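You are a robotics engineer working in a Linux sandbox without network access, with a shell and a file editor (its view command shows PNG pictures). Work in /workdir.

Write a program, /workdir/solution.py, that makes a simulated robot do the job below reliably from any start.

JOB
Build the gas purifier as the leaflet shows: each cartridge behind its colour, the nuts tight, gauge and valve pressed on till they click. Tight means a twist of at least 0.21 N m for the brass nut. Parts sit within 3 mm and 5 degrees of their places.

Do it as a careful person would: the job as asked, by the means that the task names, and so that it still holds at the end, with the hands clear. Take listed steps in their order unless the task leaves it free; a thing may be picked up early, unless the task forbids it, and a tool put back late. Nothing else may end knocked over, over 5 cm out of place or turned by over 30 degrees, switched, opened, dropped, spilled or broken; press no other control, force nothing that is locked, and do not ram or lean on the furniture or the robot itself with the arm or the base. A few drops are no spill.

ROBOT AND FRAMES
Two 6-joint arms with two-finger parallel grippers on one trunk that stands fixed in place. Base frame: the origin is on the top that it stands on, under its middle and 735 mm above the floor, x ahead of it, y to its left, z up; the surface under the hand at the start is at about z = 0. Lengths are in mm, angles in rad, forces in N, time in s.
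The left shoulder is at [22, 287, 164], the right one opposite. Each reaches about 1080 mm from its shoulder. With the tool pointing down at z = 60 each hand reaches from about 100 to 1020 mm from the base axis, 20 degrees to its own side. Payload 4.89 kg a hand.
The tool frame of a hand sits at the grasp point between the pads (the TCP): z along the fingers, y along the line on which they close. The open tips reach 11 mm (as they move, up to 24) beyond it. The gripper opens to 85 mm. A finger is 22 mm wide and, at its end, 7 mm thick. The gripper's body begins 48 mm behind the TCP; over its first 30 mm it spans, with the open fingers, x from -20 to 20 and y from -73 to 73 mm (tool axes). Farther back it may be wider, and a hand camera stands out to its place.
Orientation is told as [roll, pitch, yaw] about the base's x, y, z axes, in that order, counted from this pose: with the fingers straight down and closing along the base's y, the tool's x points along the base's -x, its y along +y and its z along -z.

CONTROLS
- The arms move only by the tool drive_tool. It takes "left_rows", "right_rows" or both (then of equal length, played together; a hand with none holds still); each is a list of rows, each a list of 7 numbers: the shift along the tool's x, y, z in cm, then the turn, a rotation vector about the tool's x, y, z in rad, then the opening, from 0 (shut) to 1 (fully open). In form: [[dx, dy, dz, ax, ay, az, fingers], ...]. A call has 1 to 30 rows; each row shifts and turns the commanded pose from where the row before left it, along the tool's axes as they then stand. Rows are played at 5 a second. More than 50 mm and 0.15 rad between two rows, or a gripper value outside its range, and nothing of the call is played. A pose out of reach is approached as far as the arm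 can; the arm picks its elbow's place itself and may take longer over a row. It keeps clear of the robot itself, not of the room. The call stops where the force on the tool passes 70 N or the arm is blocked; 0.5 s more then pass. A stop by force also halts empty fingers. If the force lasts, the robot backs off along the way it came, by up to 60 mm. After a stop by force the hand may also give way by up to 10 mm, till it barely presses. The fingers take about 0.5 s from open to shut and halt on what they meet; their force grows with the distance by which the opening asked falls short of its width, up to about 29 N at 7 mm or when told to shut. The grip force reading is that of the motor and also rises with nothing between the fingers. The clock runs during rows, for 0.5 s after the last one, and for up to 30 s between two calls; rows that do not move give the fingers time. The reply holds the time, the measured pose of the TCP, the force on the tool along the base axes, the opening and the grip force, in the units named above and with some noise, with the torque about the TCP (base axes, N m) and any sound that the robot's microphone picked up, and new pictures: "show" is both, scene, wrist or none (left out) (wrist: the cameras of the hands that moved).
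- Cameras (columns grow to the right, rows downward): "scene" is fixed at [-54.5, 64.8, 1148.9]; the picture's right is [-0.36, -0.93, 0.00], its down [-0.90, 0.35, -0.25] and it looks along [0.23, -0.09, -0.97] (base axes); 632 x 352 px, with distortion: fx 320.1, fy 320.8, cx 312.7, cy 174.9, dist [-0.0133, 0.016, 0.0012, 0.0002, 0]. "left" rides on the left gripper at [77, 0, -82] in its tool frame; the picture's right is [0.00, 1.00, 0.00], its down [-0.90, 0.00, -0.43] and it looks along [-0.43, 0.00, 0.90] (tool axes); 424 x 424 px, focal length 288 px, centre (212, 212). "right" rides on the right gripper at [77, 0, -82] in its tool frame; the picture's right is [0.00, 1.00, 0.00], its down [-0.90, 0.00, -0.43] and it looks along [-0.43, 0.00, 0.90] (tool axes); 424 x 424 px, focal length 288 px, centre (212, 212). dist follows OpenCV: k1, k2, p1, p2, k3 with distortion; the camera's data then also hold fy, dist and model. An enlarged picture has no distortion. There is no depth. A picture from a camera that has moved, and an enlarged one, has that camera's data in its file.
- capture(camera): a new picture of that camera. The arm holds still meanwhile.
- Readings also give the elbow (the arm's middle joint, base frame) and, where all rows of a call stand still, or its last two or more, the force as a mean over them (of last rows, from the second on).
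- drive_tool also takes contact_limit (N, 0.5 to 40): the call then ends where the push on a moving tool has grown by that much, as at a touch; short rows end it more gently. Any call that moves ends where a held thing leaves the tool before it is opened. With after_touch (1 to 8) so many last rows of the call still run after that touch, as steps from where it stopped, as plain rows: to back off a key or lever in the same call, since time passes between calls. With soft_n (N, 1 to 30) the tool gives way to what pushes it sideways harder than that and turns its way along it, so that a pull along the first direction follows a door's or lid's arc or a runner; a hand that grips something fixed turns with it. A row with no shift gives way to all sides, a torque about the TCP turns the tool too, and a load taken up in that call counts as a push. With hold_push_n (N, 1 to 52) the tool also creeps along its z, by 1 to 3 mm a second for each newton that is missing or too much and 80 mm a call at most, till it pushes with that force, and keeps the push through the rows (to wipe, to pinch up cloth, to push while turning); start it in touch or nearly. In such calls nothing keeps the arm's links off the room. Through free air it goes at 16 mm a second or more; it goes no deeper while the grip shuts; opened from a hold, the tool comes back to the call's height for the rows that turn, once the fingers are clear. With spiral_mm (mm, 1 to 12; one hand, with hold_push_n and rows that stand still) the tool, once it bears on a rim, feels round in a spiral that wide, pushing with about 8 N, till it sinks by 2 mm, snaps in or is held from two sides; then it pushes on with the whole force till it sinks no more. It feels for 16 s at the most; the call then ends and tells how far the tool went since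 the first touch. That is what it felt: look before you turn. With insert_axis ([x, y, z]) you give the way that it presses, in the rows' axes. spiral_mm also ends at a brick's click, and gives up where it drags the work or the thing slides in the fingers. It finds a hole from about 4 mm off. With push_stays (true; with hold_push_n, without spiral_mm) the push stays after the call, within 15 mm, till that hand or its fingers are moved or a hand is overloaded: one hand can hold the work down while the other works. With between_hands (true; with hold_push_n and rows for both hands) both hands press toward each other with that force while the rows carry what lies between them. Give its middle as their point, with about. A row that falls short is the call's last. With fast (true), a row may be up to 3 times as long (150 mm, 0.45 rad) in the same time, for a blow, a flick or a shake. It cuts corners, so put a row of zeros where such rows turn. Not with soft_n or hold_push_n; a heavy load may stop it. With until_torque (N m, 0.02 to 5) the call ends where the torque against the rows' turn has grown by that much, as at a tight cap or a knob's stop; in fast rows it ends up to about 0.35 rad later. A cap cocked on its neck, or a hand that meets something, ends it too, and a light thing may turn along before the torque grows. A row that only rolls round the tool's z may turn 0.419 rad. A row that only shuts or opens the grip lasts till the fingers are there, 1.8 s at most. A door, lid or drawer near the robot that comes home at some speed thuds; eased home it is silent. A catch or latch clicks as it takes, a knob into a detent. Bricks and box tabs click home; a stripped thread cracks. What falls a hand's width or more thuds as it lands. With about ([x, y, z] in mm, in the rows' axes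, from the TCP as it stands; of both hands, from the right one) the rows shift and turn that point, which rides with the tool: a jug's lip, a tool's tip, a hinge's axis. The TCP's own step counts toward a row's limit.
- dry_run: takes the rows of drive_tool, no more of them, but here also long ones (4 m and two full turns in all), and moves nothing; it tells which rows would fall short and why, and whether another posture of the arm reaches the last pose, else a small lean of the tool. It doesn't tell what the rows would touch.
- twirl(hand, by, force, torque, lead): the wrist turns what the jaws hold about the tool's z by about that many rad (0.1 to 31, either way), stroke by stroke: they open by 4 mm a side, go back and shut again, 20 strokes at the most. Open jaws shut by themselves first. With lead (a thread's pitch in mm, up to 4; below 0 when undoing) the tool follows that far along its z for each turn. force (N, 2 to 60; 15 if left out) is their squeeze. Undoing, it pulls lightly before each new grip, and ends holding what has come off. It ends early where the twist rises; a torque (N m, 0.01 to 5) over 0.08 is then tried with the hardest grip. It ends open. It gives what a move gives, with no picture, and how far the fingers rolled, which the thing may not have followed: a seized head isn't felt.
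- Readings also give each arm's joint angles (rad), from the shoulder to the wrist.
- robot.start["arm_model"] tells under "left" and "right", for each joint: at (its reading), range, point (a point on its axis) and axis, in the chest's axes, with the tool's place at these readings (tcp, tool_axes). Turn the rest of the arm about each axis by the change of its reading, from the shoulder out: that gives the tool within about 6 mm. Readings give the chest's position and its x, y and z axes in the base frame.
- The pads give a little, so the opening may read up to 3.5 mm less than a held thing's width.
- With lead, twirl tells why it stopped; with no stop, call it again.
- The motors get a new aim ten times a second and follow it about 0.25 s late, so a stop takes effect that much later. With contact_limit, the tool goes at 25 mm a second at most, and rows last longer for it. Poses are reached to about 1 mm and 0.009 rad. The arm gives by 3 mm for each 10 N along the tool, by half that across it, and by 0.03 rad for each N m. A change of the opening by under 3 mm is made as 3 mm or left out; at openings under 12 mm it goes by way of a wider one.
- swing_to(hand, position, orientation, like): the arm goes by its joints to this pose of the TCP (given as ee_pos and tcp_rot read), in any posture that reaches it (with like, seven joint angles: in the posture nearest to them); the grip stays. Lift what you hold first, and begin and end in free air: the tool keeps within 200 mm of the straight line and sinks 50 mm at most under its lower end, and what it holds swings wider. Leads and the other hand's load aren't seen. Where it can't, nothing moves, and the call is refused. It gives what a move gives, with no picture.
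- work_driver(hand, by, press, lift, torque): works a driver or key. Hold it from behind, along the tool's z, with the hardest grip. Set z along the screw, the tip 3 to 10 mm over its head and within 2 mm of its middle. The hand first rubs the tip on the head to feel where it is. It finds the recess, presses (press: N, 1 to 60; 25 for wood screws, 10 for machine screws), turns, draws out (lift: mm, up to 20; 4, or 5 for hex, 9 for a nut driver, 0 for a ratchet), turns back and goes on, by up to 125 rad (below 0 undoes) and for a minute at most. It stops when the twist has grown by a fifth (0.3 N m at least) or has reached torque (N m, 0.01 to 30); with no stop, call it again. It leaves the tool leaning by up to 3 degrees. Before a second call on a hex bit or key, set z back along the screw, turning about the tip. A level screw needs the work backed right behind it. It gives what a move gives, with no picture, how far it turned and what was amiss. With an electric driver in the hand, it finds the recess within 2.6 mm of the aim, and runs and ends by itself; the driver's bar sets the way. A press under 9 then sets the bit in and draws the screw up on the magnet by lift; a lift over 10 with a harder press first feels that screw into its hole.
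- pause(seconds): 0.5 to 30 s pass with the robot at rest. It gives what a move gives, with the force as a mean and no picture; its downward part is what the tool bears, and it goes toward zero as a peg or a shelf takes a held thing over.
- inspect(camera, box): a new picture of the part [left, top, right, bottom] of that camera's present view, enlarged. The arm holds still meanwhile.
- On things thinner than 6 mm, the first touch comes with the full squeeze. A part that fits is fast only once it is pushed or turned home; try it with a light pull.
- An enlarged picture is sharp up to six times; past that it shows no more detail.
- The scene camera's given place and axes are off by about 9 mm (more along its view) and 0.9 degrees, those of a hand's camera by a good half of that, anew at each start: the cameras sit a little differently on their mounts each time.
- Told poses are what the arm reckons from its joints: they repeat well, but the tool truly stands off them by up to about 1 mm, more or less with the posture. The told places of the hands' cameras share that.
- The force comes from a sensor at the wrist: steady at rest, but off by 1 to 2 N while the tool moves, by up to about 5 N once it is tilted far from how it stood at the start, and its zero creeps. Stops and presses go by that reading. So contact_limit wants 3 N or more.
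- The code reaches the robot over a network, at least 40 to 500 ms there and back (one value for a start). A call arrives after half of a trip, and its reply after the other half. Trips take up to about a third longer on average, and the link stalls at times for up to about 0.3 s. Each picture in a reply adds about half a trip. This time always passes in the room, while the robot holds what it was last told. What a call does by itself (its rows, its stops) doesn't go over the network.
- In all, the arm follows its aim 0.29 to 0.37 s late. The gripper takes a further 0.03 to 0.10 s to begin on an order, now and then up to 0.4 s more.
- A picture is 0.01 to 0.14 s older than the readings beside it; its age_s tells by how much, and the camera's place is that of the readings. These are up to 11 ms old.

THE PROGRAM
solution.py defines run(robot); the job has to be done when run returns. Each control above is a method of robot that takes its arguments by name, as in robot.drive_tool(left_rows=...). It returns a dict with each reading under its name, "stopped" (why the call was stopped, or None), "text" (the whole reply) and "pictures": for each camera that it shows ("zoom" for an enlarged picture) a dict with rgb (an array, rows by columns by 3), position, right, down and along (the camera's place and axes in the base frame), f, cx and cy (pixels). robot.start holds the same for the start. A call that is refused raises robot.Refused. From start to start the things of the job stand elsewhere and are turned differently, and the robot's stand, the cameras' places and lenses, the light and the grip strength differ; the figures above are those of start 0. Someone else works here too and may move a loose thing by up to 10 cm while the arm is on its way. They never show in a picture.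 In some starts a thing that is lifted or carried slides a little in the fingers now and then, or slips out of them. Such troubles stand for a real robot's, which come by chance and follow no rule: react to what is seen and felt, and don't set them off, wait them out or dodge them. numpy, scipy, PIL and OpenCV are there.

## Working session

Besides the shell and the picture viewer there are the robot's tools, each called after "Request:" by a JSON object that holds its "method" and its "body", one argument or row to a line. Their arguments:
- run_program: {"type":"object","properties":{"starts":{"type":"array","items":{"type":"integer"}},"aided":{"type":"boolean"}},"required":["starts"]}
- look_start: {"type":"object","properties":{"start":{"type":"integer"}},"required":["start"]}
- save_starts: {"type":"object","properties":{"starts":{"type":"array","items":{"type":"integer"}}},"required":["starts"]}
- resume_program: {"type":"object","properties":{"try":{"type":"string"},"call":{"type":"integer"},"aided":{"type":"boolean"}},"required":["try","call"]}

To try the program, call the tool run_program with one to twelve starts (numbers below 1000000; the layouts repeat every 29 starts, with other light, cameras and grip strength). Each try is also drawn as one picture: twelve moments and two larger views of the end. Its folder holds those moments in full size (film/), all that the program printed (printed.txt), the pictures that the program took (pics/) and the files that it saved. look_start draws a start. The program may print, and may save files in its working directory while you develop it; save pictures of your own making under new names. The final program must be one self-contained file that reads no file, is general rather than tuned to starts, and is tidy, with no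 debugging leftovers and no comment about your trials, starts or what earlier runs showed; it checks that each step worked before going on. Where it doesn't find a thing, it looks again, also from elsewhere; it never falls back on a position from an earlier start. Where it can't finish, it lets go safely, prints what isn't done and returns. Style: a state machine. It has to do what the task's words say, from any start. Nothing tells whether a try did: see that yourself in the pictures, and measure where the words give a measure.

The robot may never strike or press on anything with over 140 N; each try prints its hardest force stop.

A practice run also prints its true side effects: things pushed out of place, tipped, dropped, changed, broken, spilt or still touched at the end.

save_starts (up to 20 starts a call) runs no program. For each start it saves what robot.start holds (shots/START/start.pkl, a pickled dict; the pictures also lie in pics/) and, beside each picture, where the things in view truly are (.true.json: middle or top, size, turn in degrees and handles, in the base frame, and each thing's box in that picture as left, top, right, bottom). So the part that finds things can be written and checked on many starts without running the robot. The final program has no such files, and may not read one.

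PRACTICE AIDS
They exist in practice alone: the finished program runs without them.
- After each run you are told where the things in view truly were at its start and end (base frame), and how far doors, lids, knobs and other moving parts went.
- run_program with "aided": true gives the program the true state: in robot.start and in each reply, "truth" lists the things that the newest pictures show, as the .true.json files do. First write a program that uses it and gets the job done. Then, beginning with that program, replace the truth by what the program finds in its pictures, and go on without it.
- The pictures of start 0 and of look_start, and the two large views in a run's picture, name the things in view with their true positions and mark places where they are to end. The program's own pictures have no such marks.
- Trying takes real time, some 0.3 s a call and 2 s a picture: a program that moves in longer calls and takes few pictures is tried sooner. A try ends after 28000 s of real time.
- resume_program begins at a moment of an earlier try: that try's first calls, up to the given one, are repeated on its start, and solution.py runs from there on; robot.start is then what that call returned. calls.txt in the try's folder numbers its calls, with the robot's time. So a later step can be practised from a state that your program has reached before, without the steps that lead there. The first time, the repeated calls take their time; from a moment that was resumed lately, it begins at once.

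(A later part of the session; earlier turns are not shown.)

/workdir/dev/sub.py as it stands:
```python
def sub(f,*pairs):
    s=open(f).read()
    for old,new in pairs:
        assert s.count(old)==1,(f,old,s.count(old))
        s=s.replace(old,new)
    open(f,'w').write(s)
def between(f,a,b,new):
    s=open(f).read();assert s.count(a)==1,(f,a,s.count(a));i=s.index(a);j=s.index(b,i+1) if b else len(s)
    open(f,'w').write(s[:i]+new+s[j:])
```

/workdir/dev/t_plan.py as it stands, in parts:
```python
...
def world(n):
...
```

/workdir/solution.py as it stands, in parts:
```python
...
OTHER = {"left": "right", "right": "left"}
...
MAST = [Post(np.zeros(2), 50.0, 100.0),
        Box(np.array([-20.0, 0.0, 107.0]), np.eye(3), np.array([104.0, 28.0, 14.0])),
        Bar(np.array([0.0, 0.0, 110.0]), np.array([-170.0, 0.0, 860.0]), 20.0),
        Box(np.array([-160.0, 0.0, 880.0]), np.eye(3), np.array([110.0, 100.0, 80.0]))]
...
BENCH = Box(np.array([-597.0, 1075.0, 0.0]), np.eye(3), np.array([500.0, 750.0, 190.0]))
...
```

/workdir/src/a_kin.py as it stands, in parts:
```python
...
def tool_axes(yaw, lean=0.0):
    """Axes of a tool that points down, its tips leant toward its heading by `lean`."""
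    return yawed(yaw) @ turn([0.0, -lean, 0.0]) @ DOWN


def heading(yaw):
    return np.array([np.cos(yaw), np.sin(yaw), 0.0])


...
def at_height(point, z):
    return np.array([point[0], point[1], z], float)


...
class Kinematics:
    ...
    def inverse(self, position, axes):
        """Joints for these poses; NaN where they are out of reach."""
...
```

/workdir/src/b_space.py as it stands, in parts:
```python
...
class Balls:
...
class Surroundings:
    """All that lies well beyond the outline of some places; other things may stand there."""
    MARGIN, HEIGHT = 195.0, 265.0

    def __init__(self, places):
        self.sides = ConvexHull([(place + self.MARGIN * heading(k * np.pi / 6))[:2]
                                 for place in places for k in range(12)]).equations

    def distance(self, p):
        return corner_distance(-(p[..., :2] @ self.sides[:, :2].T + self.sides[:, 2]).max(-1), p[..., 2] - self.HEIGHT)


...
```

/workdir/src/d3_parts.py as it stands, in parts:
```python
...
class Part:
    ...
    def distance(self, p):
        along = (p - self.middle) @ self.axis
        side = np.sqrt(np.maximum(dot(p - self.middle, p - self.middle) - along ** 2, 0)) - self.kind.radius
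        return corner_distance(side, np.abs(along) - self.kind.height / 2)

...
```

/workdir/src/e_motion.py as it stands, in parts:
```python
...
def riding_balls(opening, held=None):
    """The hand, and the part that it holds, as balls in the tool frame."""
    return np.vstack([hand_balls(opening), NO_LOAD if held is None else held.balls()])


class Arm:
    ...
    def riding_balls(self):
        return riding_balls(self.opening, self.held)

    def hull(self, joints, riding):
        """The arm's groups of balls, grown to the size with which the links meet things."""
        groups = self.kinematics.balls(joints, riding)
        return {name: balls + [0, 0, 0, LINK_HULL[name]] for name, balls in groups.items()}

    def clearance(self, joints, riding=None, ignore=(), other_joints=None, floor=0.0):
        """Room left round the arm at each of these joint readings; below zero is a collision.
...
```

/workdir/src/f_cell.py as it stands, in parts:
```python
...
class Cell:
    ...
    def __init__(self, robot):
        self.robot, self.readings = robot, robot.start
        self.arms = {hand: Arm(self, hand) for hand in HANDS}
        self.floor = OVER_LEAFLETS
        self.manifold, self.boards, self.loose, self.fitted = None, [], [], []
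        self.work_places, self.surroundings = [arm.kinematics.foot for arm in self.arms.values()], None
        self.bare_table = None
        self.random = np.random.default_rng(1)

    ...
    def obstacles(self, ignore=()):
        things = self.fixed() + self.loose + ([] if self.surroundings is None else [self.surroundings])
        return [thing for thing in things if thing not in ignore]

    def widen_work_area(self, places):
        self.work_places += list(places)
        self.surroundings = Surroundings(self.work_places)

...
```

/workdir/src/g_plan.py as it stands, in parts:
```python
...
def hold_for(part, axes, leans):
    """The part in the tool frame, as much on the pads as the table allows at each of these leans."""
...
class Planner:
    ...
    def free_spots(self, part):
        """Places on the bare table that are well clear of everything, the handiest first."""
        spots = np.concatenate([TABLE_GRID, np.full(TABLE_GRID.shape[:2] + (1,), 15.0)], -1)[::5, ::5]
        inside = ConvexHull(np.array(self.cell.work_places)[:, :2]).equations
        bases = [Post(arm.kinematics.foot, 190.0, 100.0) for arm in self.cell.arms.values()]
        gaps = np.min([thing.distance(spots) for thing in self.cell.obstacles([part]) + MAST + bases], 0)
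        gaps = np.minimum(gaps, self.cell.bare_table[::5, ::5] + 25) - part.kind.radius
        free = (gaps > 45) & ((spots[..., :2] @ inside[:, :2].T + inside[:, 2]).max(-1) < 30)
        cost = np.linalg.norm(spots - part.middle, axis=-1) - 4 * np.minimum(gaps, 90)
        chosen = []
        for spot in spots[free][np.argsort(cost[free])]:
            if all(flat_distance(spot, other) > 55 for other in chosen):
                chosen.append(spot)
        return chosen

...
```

```bash
cd /workdir && cat > dev/why.py <<'E'
def why(arm,q,riding,ignore=(),other_joints=None):
    c=arm.cell;g=arm.hull(q,riding);o=c.arms[OTHER[arm.name]];pa=o.hull(o.joints if other_joints is None else other_joints,o.riding_balls())
    out=[]
    for t in MAST+[BENCH,Balls(np.vstack(list(pa.values())))]+c.obstacles(ignore):
        for n,b in g.items():
            if n!='post': d=t.distance(b[:,:3])-b[:,3];out.append((round(float(d.min())),n,int(d.argmin()),t.kind.name if isinstance(t,Part) else type(t).__name__))
    for a in('wrist','hand','fore'):
        for b in('post','shoulder','upper'):
            if a=='fore' and b!='post': continue
            d=np.linalg.norm(g[a][:,None,:3]-g[b][None,:10,:3],axis=-1)-g[a][:,None,3]-g[b][None,:10,3];out.append((round(float(d.min())),a,int(d.min(1).argmin()),'own '+b))
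    return sorted(out)[:3]
E
cat > /tmp/t.py <<'E'
__name__='x';sys=__import__('sys');exec(open('dev/t_plan.py').read());exec(open('dev/why.py').read())
c=world(0);R=c.arms['right'];part=c.loose[[p.kind for p in c.loose].index(CARTRIDGES['black'])];hold=hold_for(part,tool_axes(0.),[0.])
for yaw in ALL_YAWS[::3]:
  for z in (76.5,180):
    q=R.kinematics.inverse(at_height(part.foot,z),tool_axes(yaw));print(q.round(2),R.clearance(q,riding_balls(52,hold),[part],None,None).round(),why(R,q,riding_balls(52,hold),[part]) if not np.isnan(q).any() else '')
E
python3 /tmp/t.py
```

```text
[1.06 0.22 2.07 2.3  1.57 1.06] [-107.] [(-21, 'shoulder', 4, 'Surroundings'), (0, 'upper', 0, 'Surroundings'), (43, 'hand', 2, 'Box')]
[1.06 0.07 1.93 2.01 1.57 1.06] [-107.] [(-21, 'shoulder', 4, 'Surroundings'), (0, 'upper', 0, 'Surroundings'), (67, 'hand', 40, 'sleeve')]
[1.06 0.22 2.07 2.3  1.57 0.27] [-107.] [(-21, 'shoulder', 4, 'Surroundings'), (0, 'upper', 0, 'Surroundings'), (39, 'hand', 2, 'Box')]
[1.06 0.07 1.93 2.01 1.57 0.27] [-107.] [(-21, 'shoulder', 4, 'Surroundings'), (0, 'upper', 0, 'Surroundings'), (67, 'hand', 40, 'sleeve')]
[ 1.06  0.22  2.07  2.3   1.57 -0.51] [-107.] [(-21, 'shoulder', 4, 'Surroundings'), (0, 'upper', 0, 'Surroundings'), (29, 'hand', 10, 'sleeve')]
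[ 1.06  0.07  1.93  2.01  1.57 -0.51] [-107.] [(-21, 'shoulder', 4, 'Surroundings'), (0, 'upper', 0, 'Surroundings'), (67, 'hand', 40, 'sleeve')]
[ 1.06  0.22  2.07  2.3   1.57 -1.3 ] [-107.] [(-21, 'shoulder', 4, 'Surroundings'), (0, 'upper', 0, 'Surroundings'), (49, 'hand', 10, 'Box')]
[ 1.06  0.07  1.93  2.01  1.57 -1.3 ] [-107.] [(-21, 'shoulder', 4, 'Surroundings'), (0, 'upper', 0, 'Surroundings'), (67, 'hand', 40, 'sleeve')]
[ 1.06  0.22  2.07  2.3   1.57 -2.08] [-107.] [(-21, 'shoulder', 4, 'Surroundings'), (0, 'upper', 0, 'Surroundings'), (50, 'hand', 33, 'Box')]
[ 1.06  0.07  1.93  2.01  1.57 -2.08] [-107.] [(-21, 'shoulder', 4, 'Surroundings'), (0, 'upper', 0, 'Surroundings'), (67, 'hand', 40, 'sleeve')]
[ 1.06  0.22  2.07  2.3   1.57 -2.87] [-107.] [(-21, 'shoulder', 4, 'Surroundings'), (0, 'upper', 0, 'Surroundings'), (39, 'hand', 5, 'sleeve')]
[ 1.06  0.07  1.93  2.01  1.57 -2.87] [-107.] [(-21, 'shoulder', 4, 'Surroundings'), (0, 'upper', 0, 'Surroundings'), (67, 'hand', 40, 'sleeve')]
[1.06 0.22 2.07 2.3  1.57 2.63] [-107.] [(-21, 'shoulder', 4, 'Surroundings'), (0, 'upper', 0, 'Surroundings'), (29, 'hand', 6, 'sleeve')]
[1.06 0.07 1.93 2.01 1.57 2.63] [-107.] [(-21, 'shoulder', 4, 'Surroundings'), (0, 'upper', 0, 'Surroundings'), (67, 'hand', 40, 'sleeve')]
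[1.06 0.22 2.07 2.3  1.57 1.84] [-107.] [(-21, 'shoulder', 4, 'Surroundings'), (0, 'upper', 0, 'Surroundings'), (49, 'hand', 6, 'Box')]
[1.06 0.07 1.93 2.01 1.57 1.84] [-107.] [(-21, 'shoulder', 4, 'Surroundings'), (0, 'upper', 0, 'Surroundings'), (67, 'hand', 40, 'sleeve')]
```

```bash
cd /workdir && python3 - <<'E'
exec(open('dev/sub.py').read())
sub('src/b_space.py',('''    """All that lies well beyond the outline of some places; other things may stand there."""
    MARGIN, HEIGHT = 195.0, 265.0

    def __init__(self, places):
        self.sides = ConvexHull([(place + self.MARGIN * heading(k * np.pi / 6))[:2]
                                 for place in places for k in range(12)]).equations
''','''    """All that lies well beyond the work places and the arms' feet; other things may stand there."""
    HEIGHT = 265.0

    def __init__(self, places, feet):
        self.sides = ConvexHull([(place + margin * heading(k * np.pi / 6))[:2] for k in range(12)
                                 for group, margin in ((places, 195.0), (feet, 290.0)) for place in group]).equations
'''))
sub('src/f_cell.py',('self.work_places, self.surroundings = [arm.kinematics.foot for arm in self.arms.values()], None','self.work_places, self.surroundings = [], None'),('Surroundings(self.work_places)','Surroundings(self.work_places, [arm.kinematics.foot for arm in self.arms.values()])'))
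sub('src/g_plan.py',('''        cost = np.linalg.norm(spots - part.middle, axis=-1) - 4 * np.minimum(gaps, 90)
''','''        away = np.linalg.norm(spots - at_height(part.middle, 15), axis=-1)
        free &= (away > 50) | (not part.upright)
        cost = away - 4 * np.minimum(gaps, 90)
'''))
E
export OMP_NUM_THREADS=1; (timeout 550 python3 dev/t_plan.py $(seq 0 14) > /tmp/a.txt 2>&1 & timeout 550 python3 dev/t_plan.py $(seq 15 22) $(seq 24 28) 23 > /tmp/b.txt 2>&1; wait); cat /tmp/a.txt /tmp/b.txt
```

```text
0 20s lid(49,-283)R -0.50 r32/28; lid(277,-545)R -0.25 r47/28; bras(219,-415)R -0.50>-0.50(320,-560) r33/41; bras(237,-331)R -0.25>-0.25(100,-120) r43/33; bras(144,-283)R -0.50>-0.50(420,-440) r41/41; reli(296,-439)R 0.40>0.40(400,-480) r46/46; reli(400,-480)R 0.55>-0.92(360,-440) r31/46
1 14s oxyg(333,501)R -0.25 r29/34; slee(525,332)R -0.25 r53/28; lid(264,-376)R -0.25 r30/28; bras(156,-294)R -0.50>-0.50(200,-180) r41/28; reli(461,-259)R 0.40>-1.07(360,-220) r22/33
2 25s lid(118,-39)R 0.25 r21/34; bras(312,-418)R -0.25>-0.25(340,-520) r38/44; bras(266,-328)R -0.25>-0.25(380,-480) r44/30; bras(348,-236)R 0.00 r7/25 16s
3 7s lid(57,-256)R -0.50 r43/47
4 19s bras(195,-467)R -0.50>-0.50(360,-460) r30/41; bras(113,-270)R -0.50>-0.50(360,-440) r35/37; bras(197,-293)R 0.25>0.25(400,-480) r15/44; reli(256,-325)R -0.25>-0.25(340,-360) r27/61
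5 5s lid(192,-342)R -0.50 r31/28; bras(192,-257)R -0.25>-0.25(320,-420) r38/44
6 15s slee(237,516)R -0.50 r26/19; lid(233,-446)R -0.50 r31/47; lid(63,-252)R -0.50 r43/35; bras(170,-216)R -0.25>-0.25(100,-120) r44/33
7 70s slee(164,90)R 0.00>0.00(360,260) r32/37 13s; NONE[('carb', [255.0, 84.0])]; slee(185,-126)R 0.25 r5/33 23s; lid(304,-352)R -0.25 r25/28; lid(314,-439)R -0.25 r47/28; bras(149,-313)R -0.50>-0.50(360,-420) r26/41; bras(238,-344)R -0.25>-0.25(360,-420) r44/44; bras(171,-262)R -0.25>-0.25(360,-420) r44/44; reli(472,-359)R 0.55>-0.92(360,-320) r38/29
8 11s lid(169,-552)R -0.50 r33/28; bras(122,-290)R -0.50>-0.50(340,-340) r41/26; bras(252,-345)R -0.25>-0.25(100,-120) r41/33
9 40s lid(168,-34)R 0.00 r14/33 6s; lid(379,-218)R 0.00 r8/33 18s; bras(290,-477)R -0.25>-0.25(440,-460) r27/44; bras(239,-390)R 0.25>0.25(440,-460) r20/44; bras(118,-222)R -0.25>-0.25(220,140) r44/44; reli(323,-409)R -0.77>0.70(480,-400) r22/31
10 14s carb(111,17)R -0.25 r11/34; lid(45,-246)R -0.50 r35/28; bras(206,-335)R -0.50>-0.50(460,-400) r27/40; bras(272,-331)R -0.25>-0.25(280,-280) r42/25; bras(142,-230)R -0.25>-0.25(40,-140) r44/31
11 20s dryi(103,243)R 0.25 r26/34; lid(194,-456)R -0.50 r32/47; lid(157,-304)R -0.50 r16/35; bras(230,-318)R -0.25>-0.25(320,-320) r44/44; bras(191,-207)R -0.25>-0.25(280,-280) r44/25
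12 37s slee(186,-26)R -0.50 r4/33 25s; lid(287,-502)R -0.25 r47/28; bras(299,-413)R -0.25>-0.25(340,-460) r44/44; bras(181,-372)R 0.50>0.50(420,-240) r27/26; bras(218,-255)R -0.25>-0.25(140,-160) r44/44
13 36s slee(186,-168)R 0.00 r4/33 25s; lid(203,-299)R -0.25 r39/27; bras(111,-286)R -0.50>-0.50(280,-280) r37/25; reli(286,-377)R -0.25>-0.25(360,-360) r61/61
14 23s lid(236,-312)R -0.25 r29/27; lid(251,-525)R -0.25 r47/28; bras(173,-278)R 0.25>0.25(460,-340) r19/37; bras(172,-385)R 0.50>0.50(480,-400) r32/29; bras(94,-227)R -0.25>-0.25(160,140) r25/44; reli(376,-405)R 0.55>-0.92(380,-400) r41/46
15 29s slee(394,-80)R 0.00 r24/27 6s; NONE[('slee', [78.0, 51.0])]; lid(241,-524)R -0.25 r32/28; bras(197,-368)R -0.50>-0.50(380,-300) r25/28; bras(136,-324)R 0.50>0.50(360,-480) r27/41
16 9s slee(318,425)R -0.25 r56/28; bras(286,-340)R -0.25>-0.25(380,-320) r25/44; bras(111,-217)R -0.25>-0.25(100,-120) r44/33
17 11s slee(313,464)R -0.25 r41/28; lid(118,-299)R -0.50 r17/47; lid(129,-216)R -0.25 r47/28; bras(240,-361)R -0.25>-0.25(360,-400) r28/44; bras(282,-296)R -0.25>-0.25(360,-420) r26/44
18 16s lid(158,-314)R -0.50 r43/28; lid(231,-407)R -0.50 r26/35; bras(309,-432)R -0.25>-0.25(380,-300) r44/37; bras(126,-210)R -0.25>-0.25(380,-280) r24/42; bras(177,-192)R -0.25>-0.25(380,-280) r23/42; reli(415,-393)R -0.92>0.55(400,-420) r11/57
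19 43s slee(180,-129)R -0.25 r10/28 30s; lid(216,-448)R -0.50 r38/35; lid(272,-277)R -0.25 r47/28; bras(146,-290)R -0.50>-0.50(280,-260) r41/36; bras(172,-211)R -0.25>-0.25(240,-220) r44/34
20 34s oxyg(365,465)R -0.25 r59/21; slee(403,3)R 0.00 r31/22 6s; NONE[('slee', [372.0, 90.0])]; lid(110,-228)R -0.25 r28/28; lid(110,-22)R 0.25 r12/34; bras(199,-211)R -0.25>-0.25(300,-160) r28/40; bras(249,-256)R -0.25>-0.25(220,-160) r29/44; reli(445,-171)R 0.55>-0.92(360,-180) r10/35
```

```bash
cd /workdir && wc -l src/*.py && cat src/a_kin.py src/b_space.py
```

```text
  186 src/a_kin.py
   85 src/b_space.py
  286 src/c_view.py
  167 src/d1_manifold.py
   94 src/d2_boards.py
  164 src/d3_parts.py
  167 src/d4_finding.py
  223 src/e_motion.py
  141 src/f_cell.py
  235 src/g_plan.py
 1748 total
"""Builds the gas purifier: cartridges, sleeves, lids, nuts, then gauge and valve."""
from dataclasses import dataclass, field
from enum import Enum, auto
from itertools import islice, permutations, product

import cv2
import numpy as np
from scipy import ndimage
from scipy.spatial import ConvexHull
from scipy.spatial.transform import Rotation

# Lengths are in mm, angles in rad and forces in N, in the base frame unless told otherwise.

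HANDS = ("left", "right")
OTHER = {"left": "right", "right": "left"}
UP = np.array([0.0, 0.0, 1.0])


class Trouble(Exception):
    """A step did not work out."""


# ---------------------------------------------------------------- geometry

DOWN = np.diag([-1.0, 1.0, -1.0])


def unit(v):
    v = np.asarray(v, float)
    return v / np.maximum(np.linalg.norm(v, axis=-1, keepdims=True), 1e-12)


def turn(rotvec):
    return Rotation.from_rotvec(rotvec).as_matrix()


def rotvec_of(matrix):
    return Rotation.from_matrix(matrix).as_rotvec()


def yawed(yaw):
    c, s = np.cos(yaw), np.sin(yaw)
    return np.array([[c, -s, 0.0], [s, c, 0.0], [0.0, 0.0, 1.0]])


def tool_axes(yaw, lean=0.0):
    """Axes of a tool that points down, its tips leant toward its heading by `lean`."""
    return yawed(yaw) @ turn([0.0, -lean, 0.0]) @ DOWN


def heading(yaw):
    return np.array([np.cos(yaw), np.sin(yaw), 0.0])


def wrap(angle):
    return (angle + np.pi) % (2 * np.pi) - np.pi


def at_height(point, z):
    return np.array([point[0], point[1], z], float)


def flat_distance(a, b):
    return float(np.hypot(a[0] - b[0], a[1] - b[1]))


def dot(a, b):
    return np.sum(a * b, axis=-1)


def across(axis):
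    """Two unit vectors at right angles to `axis` and to each other."""
    first = unit(np.cross(axis, [1.0, 0.0, 0.0] if abs(axis[0]) < 0.8 else [0.0, 1.0, 0.0]))
    return first, np.cross(axis, first)


# ---------------------------------------------------------------- the arms

UPPER_ARM, FOREARM, WRIST_STEP, TOOL_LENGTH = 425.0, 392.0, 100.0, 242.0
SHOULDER_SIDE, FOREARM_SIDE, WRIST_SIDE = 138.0, 7.0, 134.0
ARM_JOINTS = [0, 1, 3, 4, 5, 6]
FULL_OPENING = 85.0
CAMERA_PLACE = np.array([77.0, 0.0, -82.0])
CAMERA_AXES = np.array([[0.0, 1.0, 0.0], [-0.9026, 0.0, -0.4305], [-0.4305, 0.0, 0.9026]]).T


def tip_reach(opening):
    """How far the finger tips stand beyond the TCP at this opening."""
    return float(np.sqrt(57.15 ** 2 - (opening / 2 - 5) ** 2) - 32.1)


def balls_along(a, b, radius, count):
    share = np.linspace(0, 1, count)[:, None]
    centres = a[..., None, :] * (1 - share) + b[..., None, :] * share
    return np.concatenate([centres, np.full(centres.shape[:-1] + (1,), float(radius))], -1)


BULKY_BALLS = 12


def hand_balls(opening):
    """Gripper and camera as balls [x, y, z, radius] in the tool frame, the bulky ones first."""
    half, tip = opening / 2, tip_reach(opening)
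    balls = [(0, 0, -100, 42), (0, 0, -128, 42), (84, 0, -97, 26), (55, 0, -112, 13)]
    for side in (-1, 1):
        balls += [(0, side * 20, -70, 23), (0, side * (half + 14), tip - 52, 15),
                  (0, side * (half / 2 + 33), tip / 2 - 60, 17), (0, side * (half / 5 + 48), -80, 17)]
    for side, x in product((-1, 1), (-6, 6)):
        balls += [(x, side * (half + 3.5), tip - 5 - 8 * k, 5) for k in range(4)]
        balls += [(x, side * (half + 7), tip - 20 - 10 * k, 7) for k in range(3)]
    return np.array(balls, float)


class Kinematics:
    """One arm in its elbow-up, wrist-down posture; joints come as arrays [..., 6]."""

    def __init__(self, model, chest):
        self.foot = np.array(model["point"][0]) + [0.0, 0.0, chest[2]]
        self.side = float(np.sign(model["axis"][0][2]))
        self.limits = np.array(model["range"])[ARM_JOINTS]

    def chain(self, q):
        s = self.side
        a, zero = s * q[..., 0], np.zeros(q.shape[:-1])
        out = np.stack([np.cos(a), np.sin(a), zero], -1)
        left = np.stack([-np.sin(a), np.cos(a), zero], -1)

        def leaning(angle):
            return np.sin(angle)[..., None] * out + np.cos(angle)[..., None] * UP

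        pitch = q[..., 1] + q[..., 2] - q[..., 3]
        elbow = self.foot + UPPER_ARM * leaning(q[..., 1])
        wrist = elbow + FOREARM * leaning(q[..., 1] + q[..., 2])
        step = leaning(pitch + np.pi / 2)
        z = -np.sin(q[..., 4:5]) * leaning(pitch) + np.cos(q[..., 4:5]) * s * left
        x = -np.cos(q[..., 5:6]) * step - np.sin(q[..., 5:6]) * s * np.cross(z, step)
        centre = wrist + s * WRIST_SIDE * left + WRIST_STEP * step
        return s * left, elbow, wrist, step, centre, np.stack([x, np.cross(z, x), z], -1)

    def forward(self, q):
        centre, axes = self.chain(np.asarray(q, float))[-2:]
        return centre + TOOL_LENGTH * axes[..., 2], axes

    def inverse(self, position, axes):
        """Joints for these poses; NaN where they are out of reach."""
        s, z = self.side, axes[..., 2]
        centre = position - TOOL_LENGTH * z - self.foot
        with np.errstate(invalid="ignore"):
            radius = np.hypot(centre[..., 0], centre[..., 1])
            a = wrap(np.arctan2(centre[..., 1], centre[..., 0]) - np.arcsin(s * WRIST_SIDE / radius))
            out = np.stack([np.cos(a), np.sin(a), 0 * a], -1)
            left = np.stack([-np.sin(a), np.cos(a), 0 * a], -1)
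            step = unit(np.cross(z, left))
            pitch = np.arctan2(-step[..., 2], dot(step, out))
            wrist = centre - WRIST_STEP * step
            reach, rise = dot(wrist, out), wrist[..., 2]
            bend = np.arccos((reach ** 2 + rise ** 2 - UPPER_ARM ** 2 - FOREARM ** 2)
                             / (2 * UPPER_ARM * FOREARM))
            lift = np.arctan2(reach, rise) - np.arctan2(FOREARM * np.sin(bend),
                                                        UPPER_ARM + FOREARM * np.cos(bend))
            sway = np.arccos(np.clip(s * dot(z, left), -1, 1))
            roll = np.arctan2(-s * dot(axes[..., 0], np.cross(z, step)), -dot(axes[..., 0], step))
            q = np.stack(np.broadcast_arrays(s * a, lift, bend, lift + bend - pitch, sway, roll), -1)
            fine = ((q > self.limits[:, 0] + 0.04) & (q < self.limits[:, 1] - 0.04)).all(-1)
            fine &= (bend > 0.3) & (np.abs(sway - np.pi / 2) < 1.2)
        return np.where(fine[..., None], q, np.nan)

    def balls(self, q, hand):
        """The arm as groups of balls, from the shoulder out; `hand` rides on the tool."""
        inward, elbow, wrist, step, centre, axes = self.chain(np.asarray(q, float))
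        foot, z = np.broadcast_to(self.foot, elbow.shape), axes[..., 2]
        wrist_inner = wrist + WRIST_SIDE * inward
        riding = np.einsum("...ij,nj->...ni", axes, hand[:, :3]) + (centre + TOOL_LENGTH * z)[..., None, :]
        groups = {
            "post": [balls_along(foot - [0, 0, 130], foot + [0, 0, 15], 64, 5),
                     balls_along(foot - [0, 0, 175], foot, 80, 1)],
            "shoulder": [balls_along(foot + 50 * inward, foot + 160 * inward, 61, 5)],
            "upper": [balls_along(foot + SHOULDER_SIDE * inward, elbow + SHOULDER_SIDE * inward, 52, 10),
                      balls_along(elbow + 15 * inward, elbow + 155 * inward, 62, 4)],
            "fore": [balls_along(elbow + FOREARM_SIDE * inward, wrist + FOREARM_SIDE * inward, 43, 11)],
            "wrist": [balls_along(wrist - 15 * inward, wrist_inner, 42, 5),
                      balls_along(wrist_inner - 20 * step, centre, 42, 4),
                      balls_along(centre - 20 * z, centre + 85 * z, 42, 4)],
            "hand": [np.concatenate([riding, np.broadcast_to(hand[:, 3:], riding.shape[:-1] + (1,))], -1)],
        }
        return {name: np.concatenate(balls, -2) for name, balls in groups.items()}


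# ---------------------------------------------------------------- obstacles

def corner_distance(first, second):
    """Signed distance to a solid from the signed distances to two of its faces at right angles."""
    return np.hypot(np.maximum(first, 0), np.maximum(second, 0)) + np.minimum(np.maximum(first, second), 0)


@dataclass(eq=False)
class Post:
    """An upright cylinder."""
    place: np.ndarray
    radius: float
    top: float

    def distance(self, p):
        side = np.hypot(p[..., 0] - self.place[0], p[..., 1] - self.place[1]) - self.radius
        over = p[..., 2] - self.top
        return corner_distance(side, over)

    def corners(self):
        return np.array([at_height(self.place, z) + 1.1 * self.radius * heading(k * np.pi / 4)
                         for k in range(8) for z in (0.0, self.top)])


@dataclass(eq=False)
class Bar:
    """A cylinder with round ends."""
    start: np.ndarray
    end: np.ndarray
    radius: float

    def distance(self, p):
        way = self.end - self.start
        share = np.clip((p - self.start) @ way / (way @ way), 0, 1)
        return np.linalg.norm(p - self.start - share[..., None] * way, axis=-1) - self.radius


@dataclass(eq=False)
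class Box:
    centre: np.ndarray
    axes: np.ndarray
    half: np.ndarray

    def distance(self, p):
        beyond = np.abs((p - self.centre) @ self.axes) - self.half
        return np.linalg.norm(np.maximum(beyond, 0), axis=-1) + np.minimum(beyond.max(-1), 0)

    def corners(self):
        signs = np.array([[x, y, z] for x in (-1, 1) for y in (-1, 1) for z in (-1, 1)])
        return self.centre + (signs * self.half) @ self.axes.T


@dataclass(eq=False)
class Balls:
    balls: np.ndarray

    def distance(self, p):
        flat = p.reshape(-1, 3)
        squares = (flat ** 2).sum(1)[:, None] - 2 * flat @ self.balls[:, :3].T + (self.balls[:, :3] ** 2).sum(1)
        return (np.sqrt(np.maximum(squares, 0)) - self.balls[:, 3]).min(1).reshape(p.shape[:-1])


class Surroundings:
    """All that lies well beyond the work places and the arms' feet; other things may stand there."""
    HEIGHT = 265.0

    def __init__(self, places, feet):
        self.sides = ConvexHull([(place + margin * heading(k * np.pi / 6))[:2] for k in range(12)
                                 for group, margin in ((places, 195.0), (feet, 290.0)) for place in group]).equations

    def distance(self, p):
        return corner_distance(-(p[..., :2] @ self.sides[:, :2].T + self.sides[:, 2]).max(-1), p[..., 2] - self.HEIGHT)


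MAST = [Post(np.zeros(2), 50.0, 100.0),
        Box(np.array([-20.0, 0.0, 107.0]), np.eye(3), np.array([104.0, 28.0, 14.0])),
        Bar(np.array([0.0, 0.0, 110.0]), np.array([-170.0, 0.0, 860.0]), 20.0),
        Box(np.array([-160.0, 0.0, 880.0]), np.eye(3), np.array([110.0, 100.0, 80.0]))]
MAST_BALLS = np.vstack([balls_along(MAST[2].start, MAST[2].end, 22, 30), balls_along(20 * UP, 80 * UP, 56, 3),
                        balls_along(np.array([-105.0, 0.0, 107.0]), np.array([65.0, 0.0, 107.0]), 36, 8)])

# A taller bench stands behind the table on the left, so nothing swings out over that edge low down.
BENCH = Box(np.array([-597.0, 1075.0, 0.0]), np.eye(3), np.array([500.0, 750.0, 190.0]))
```

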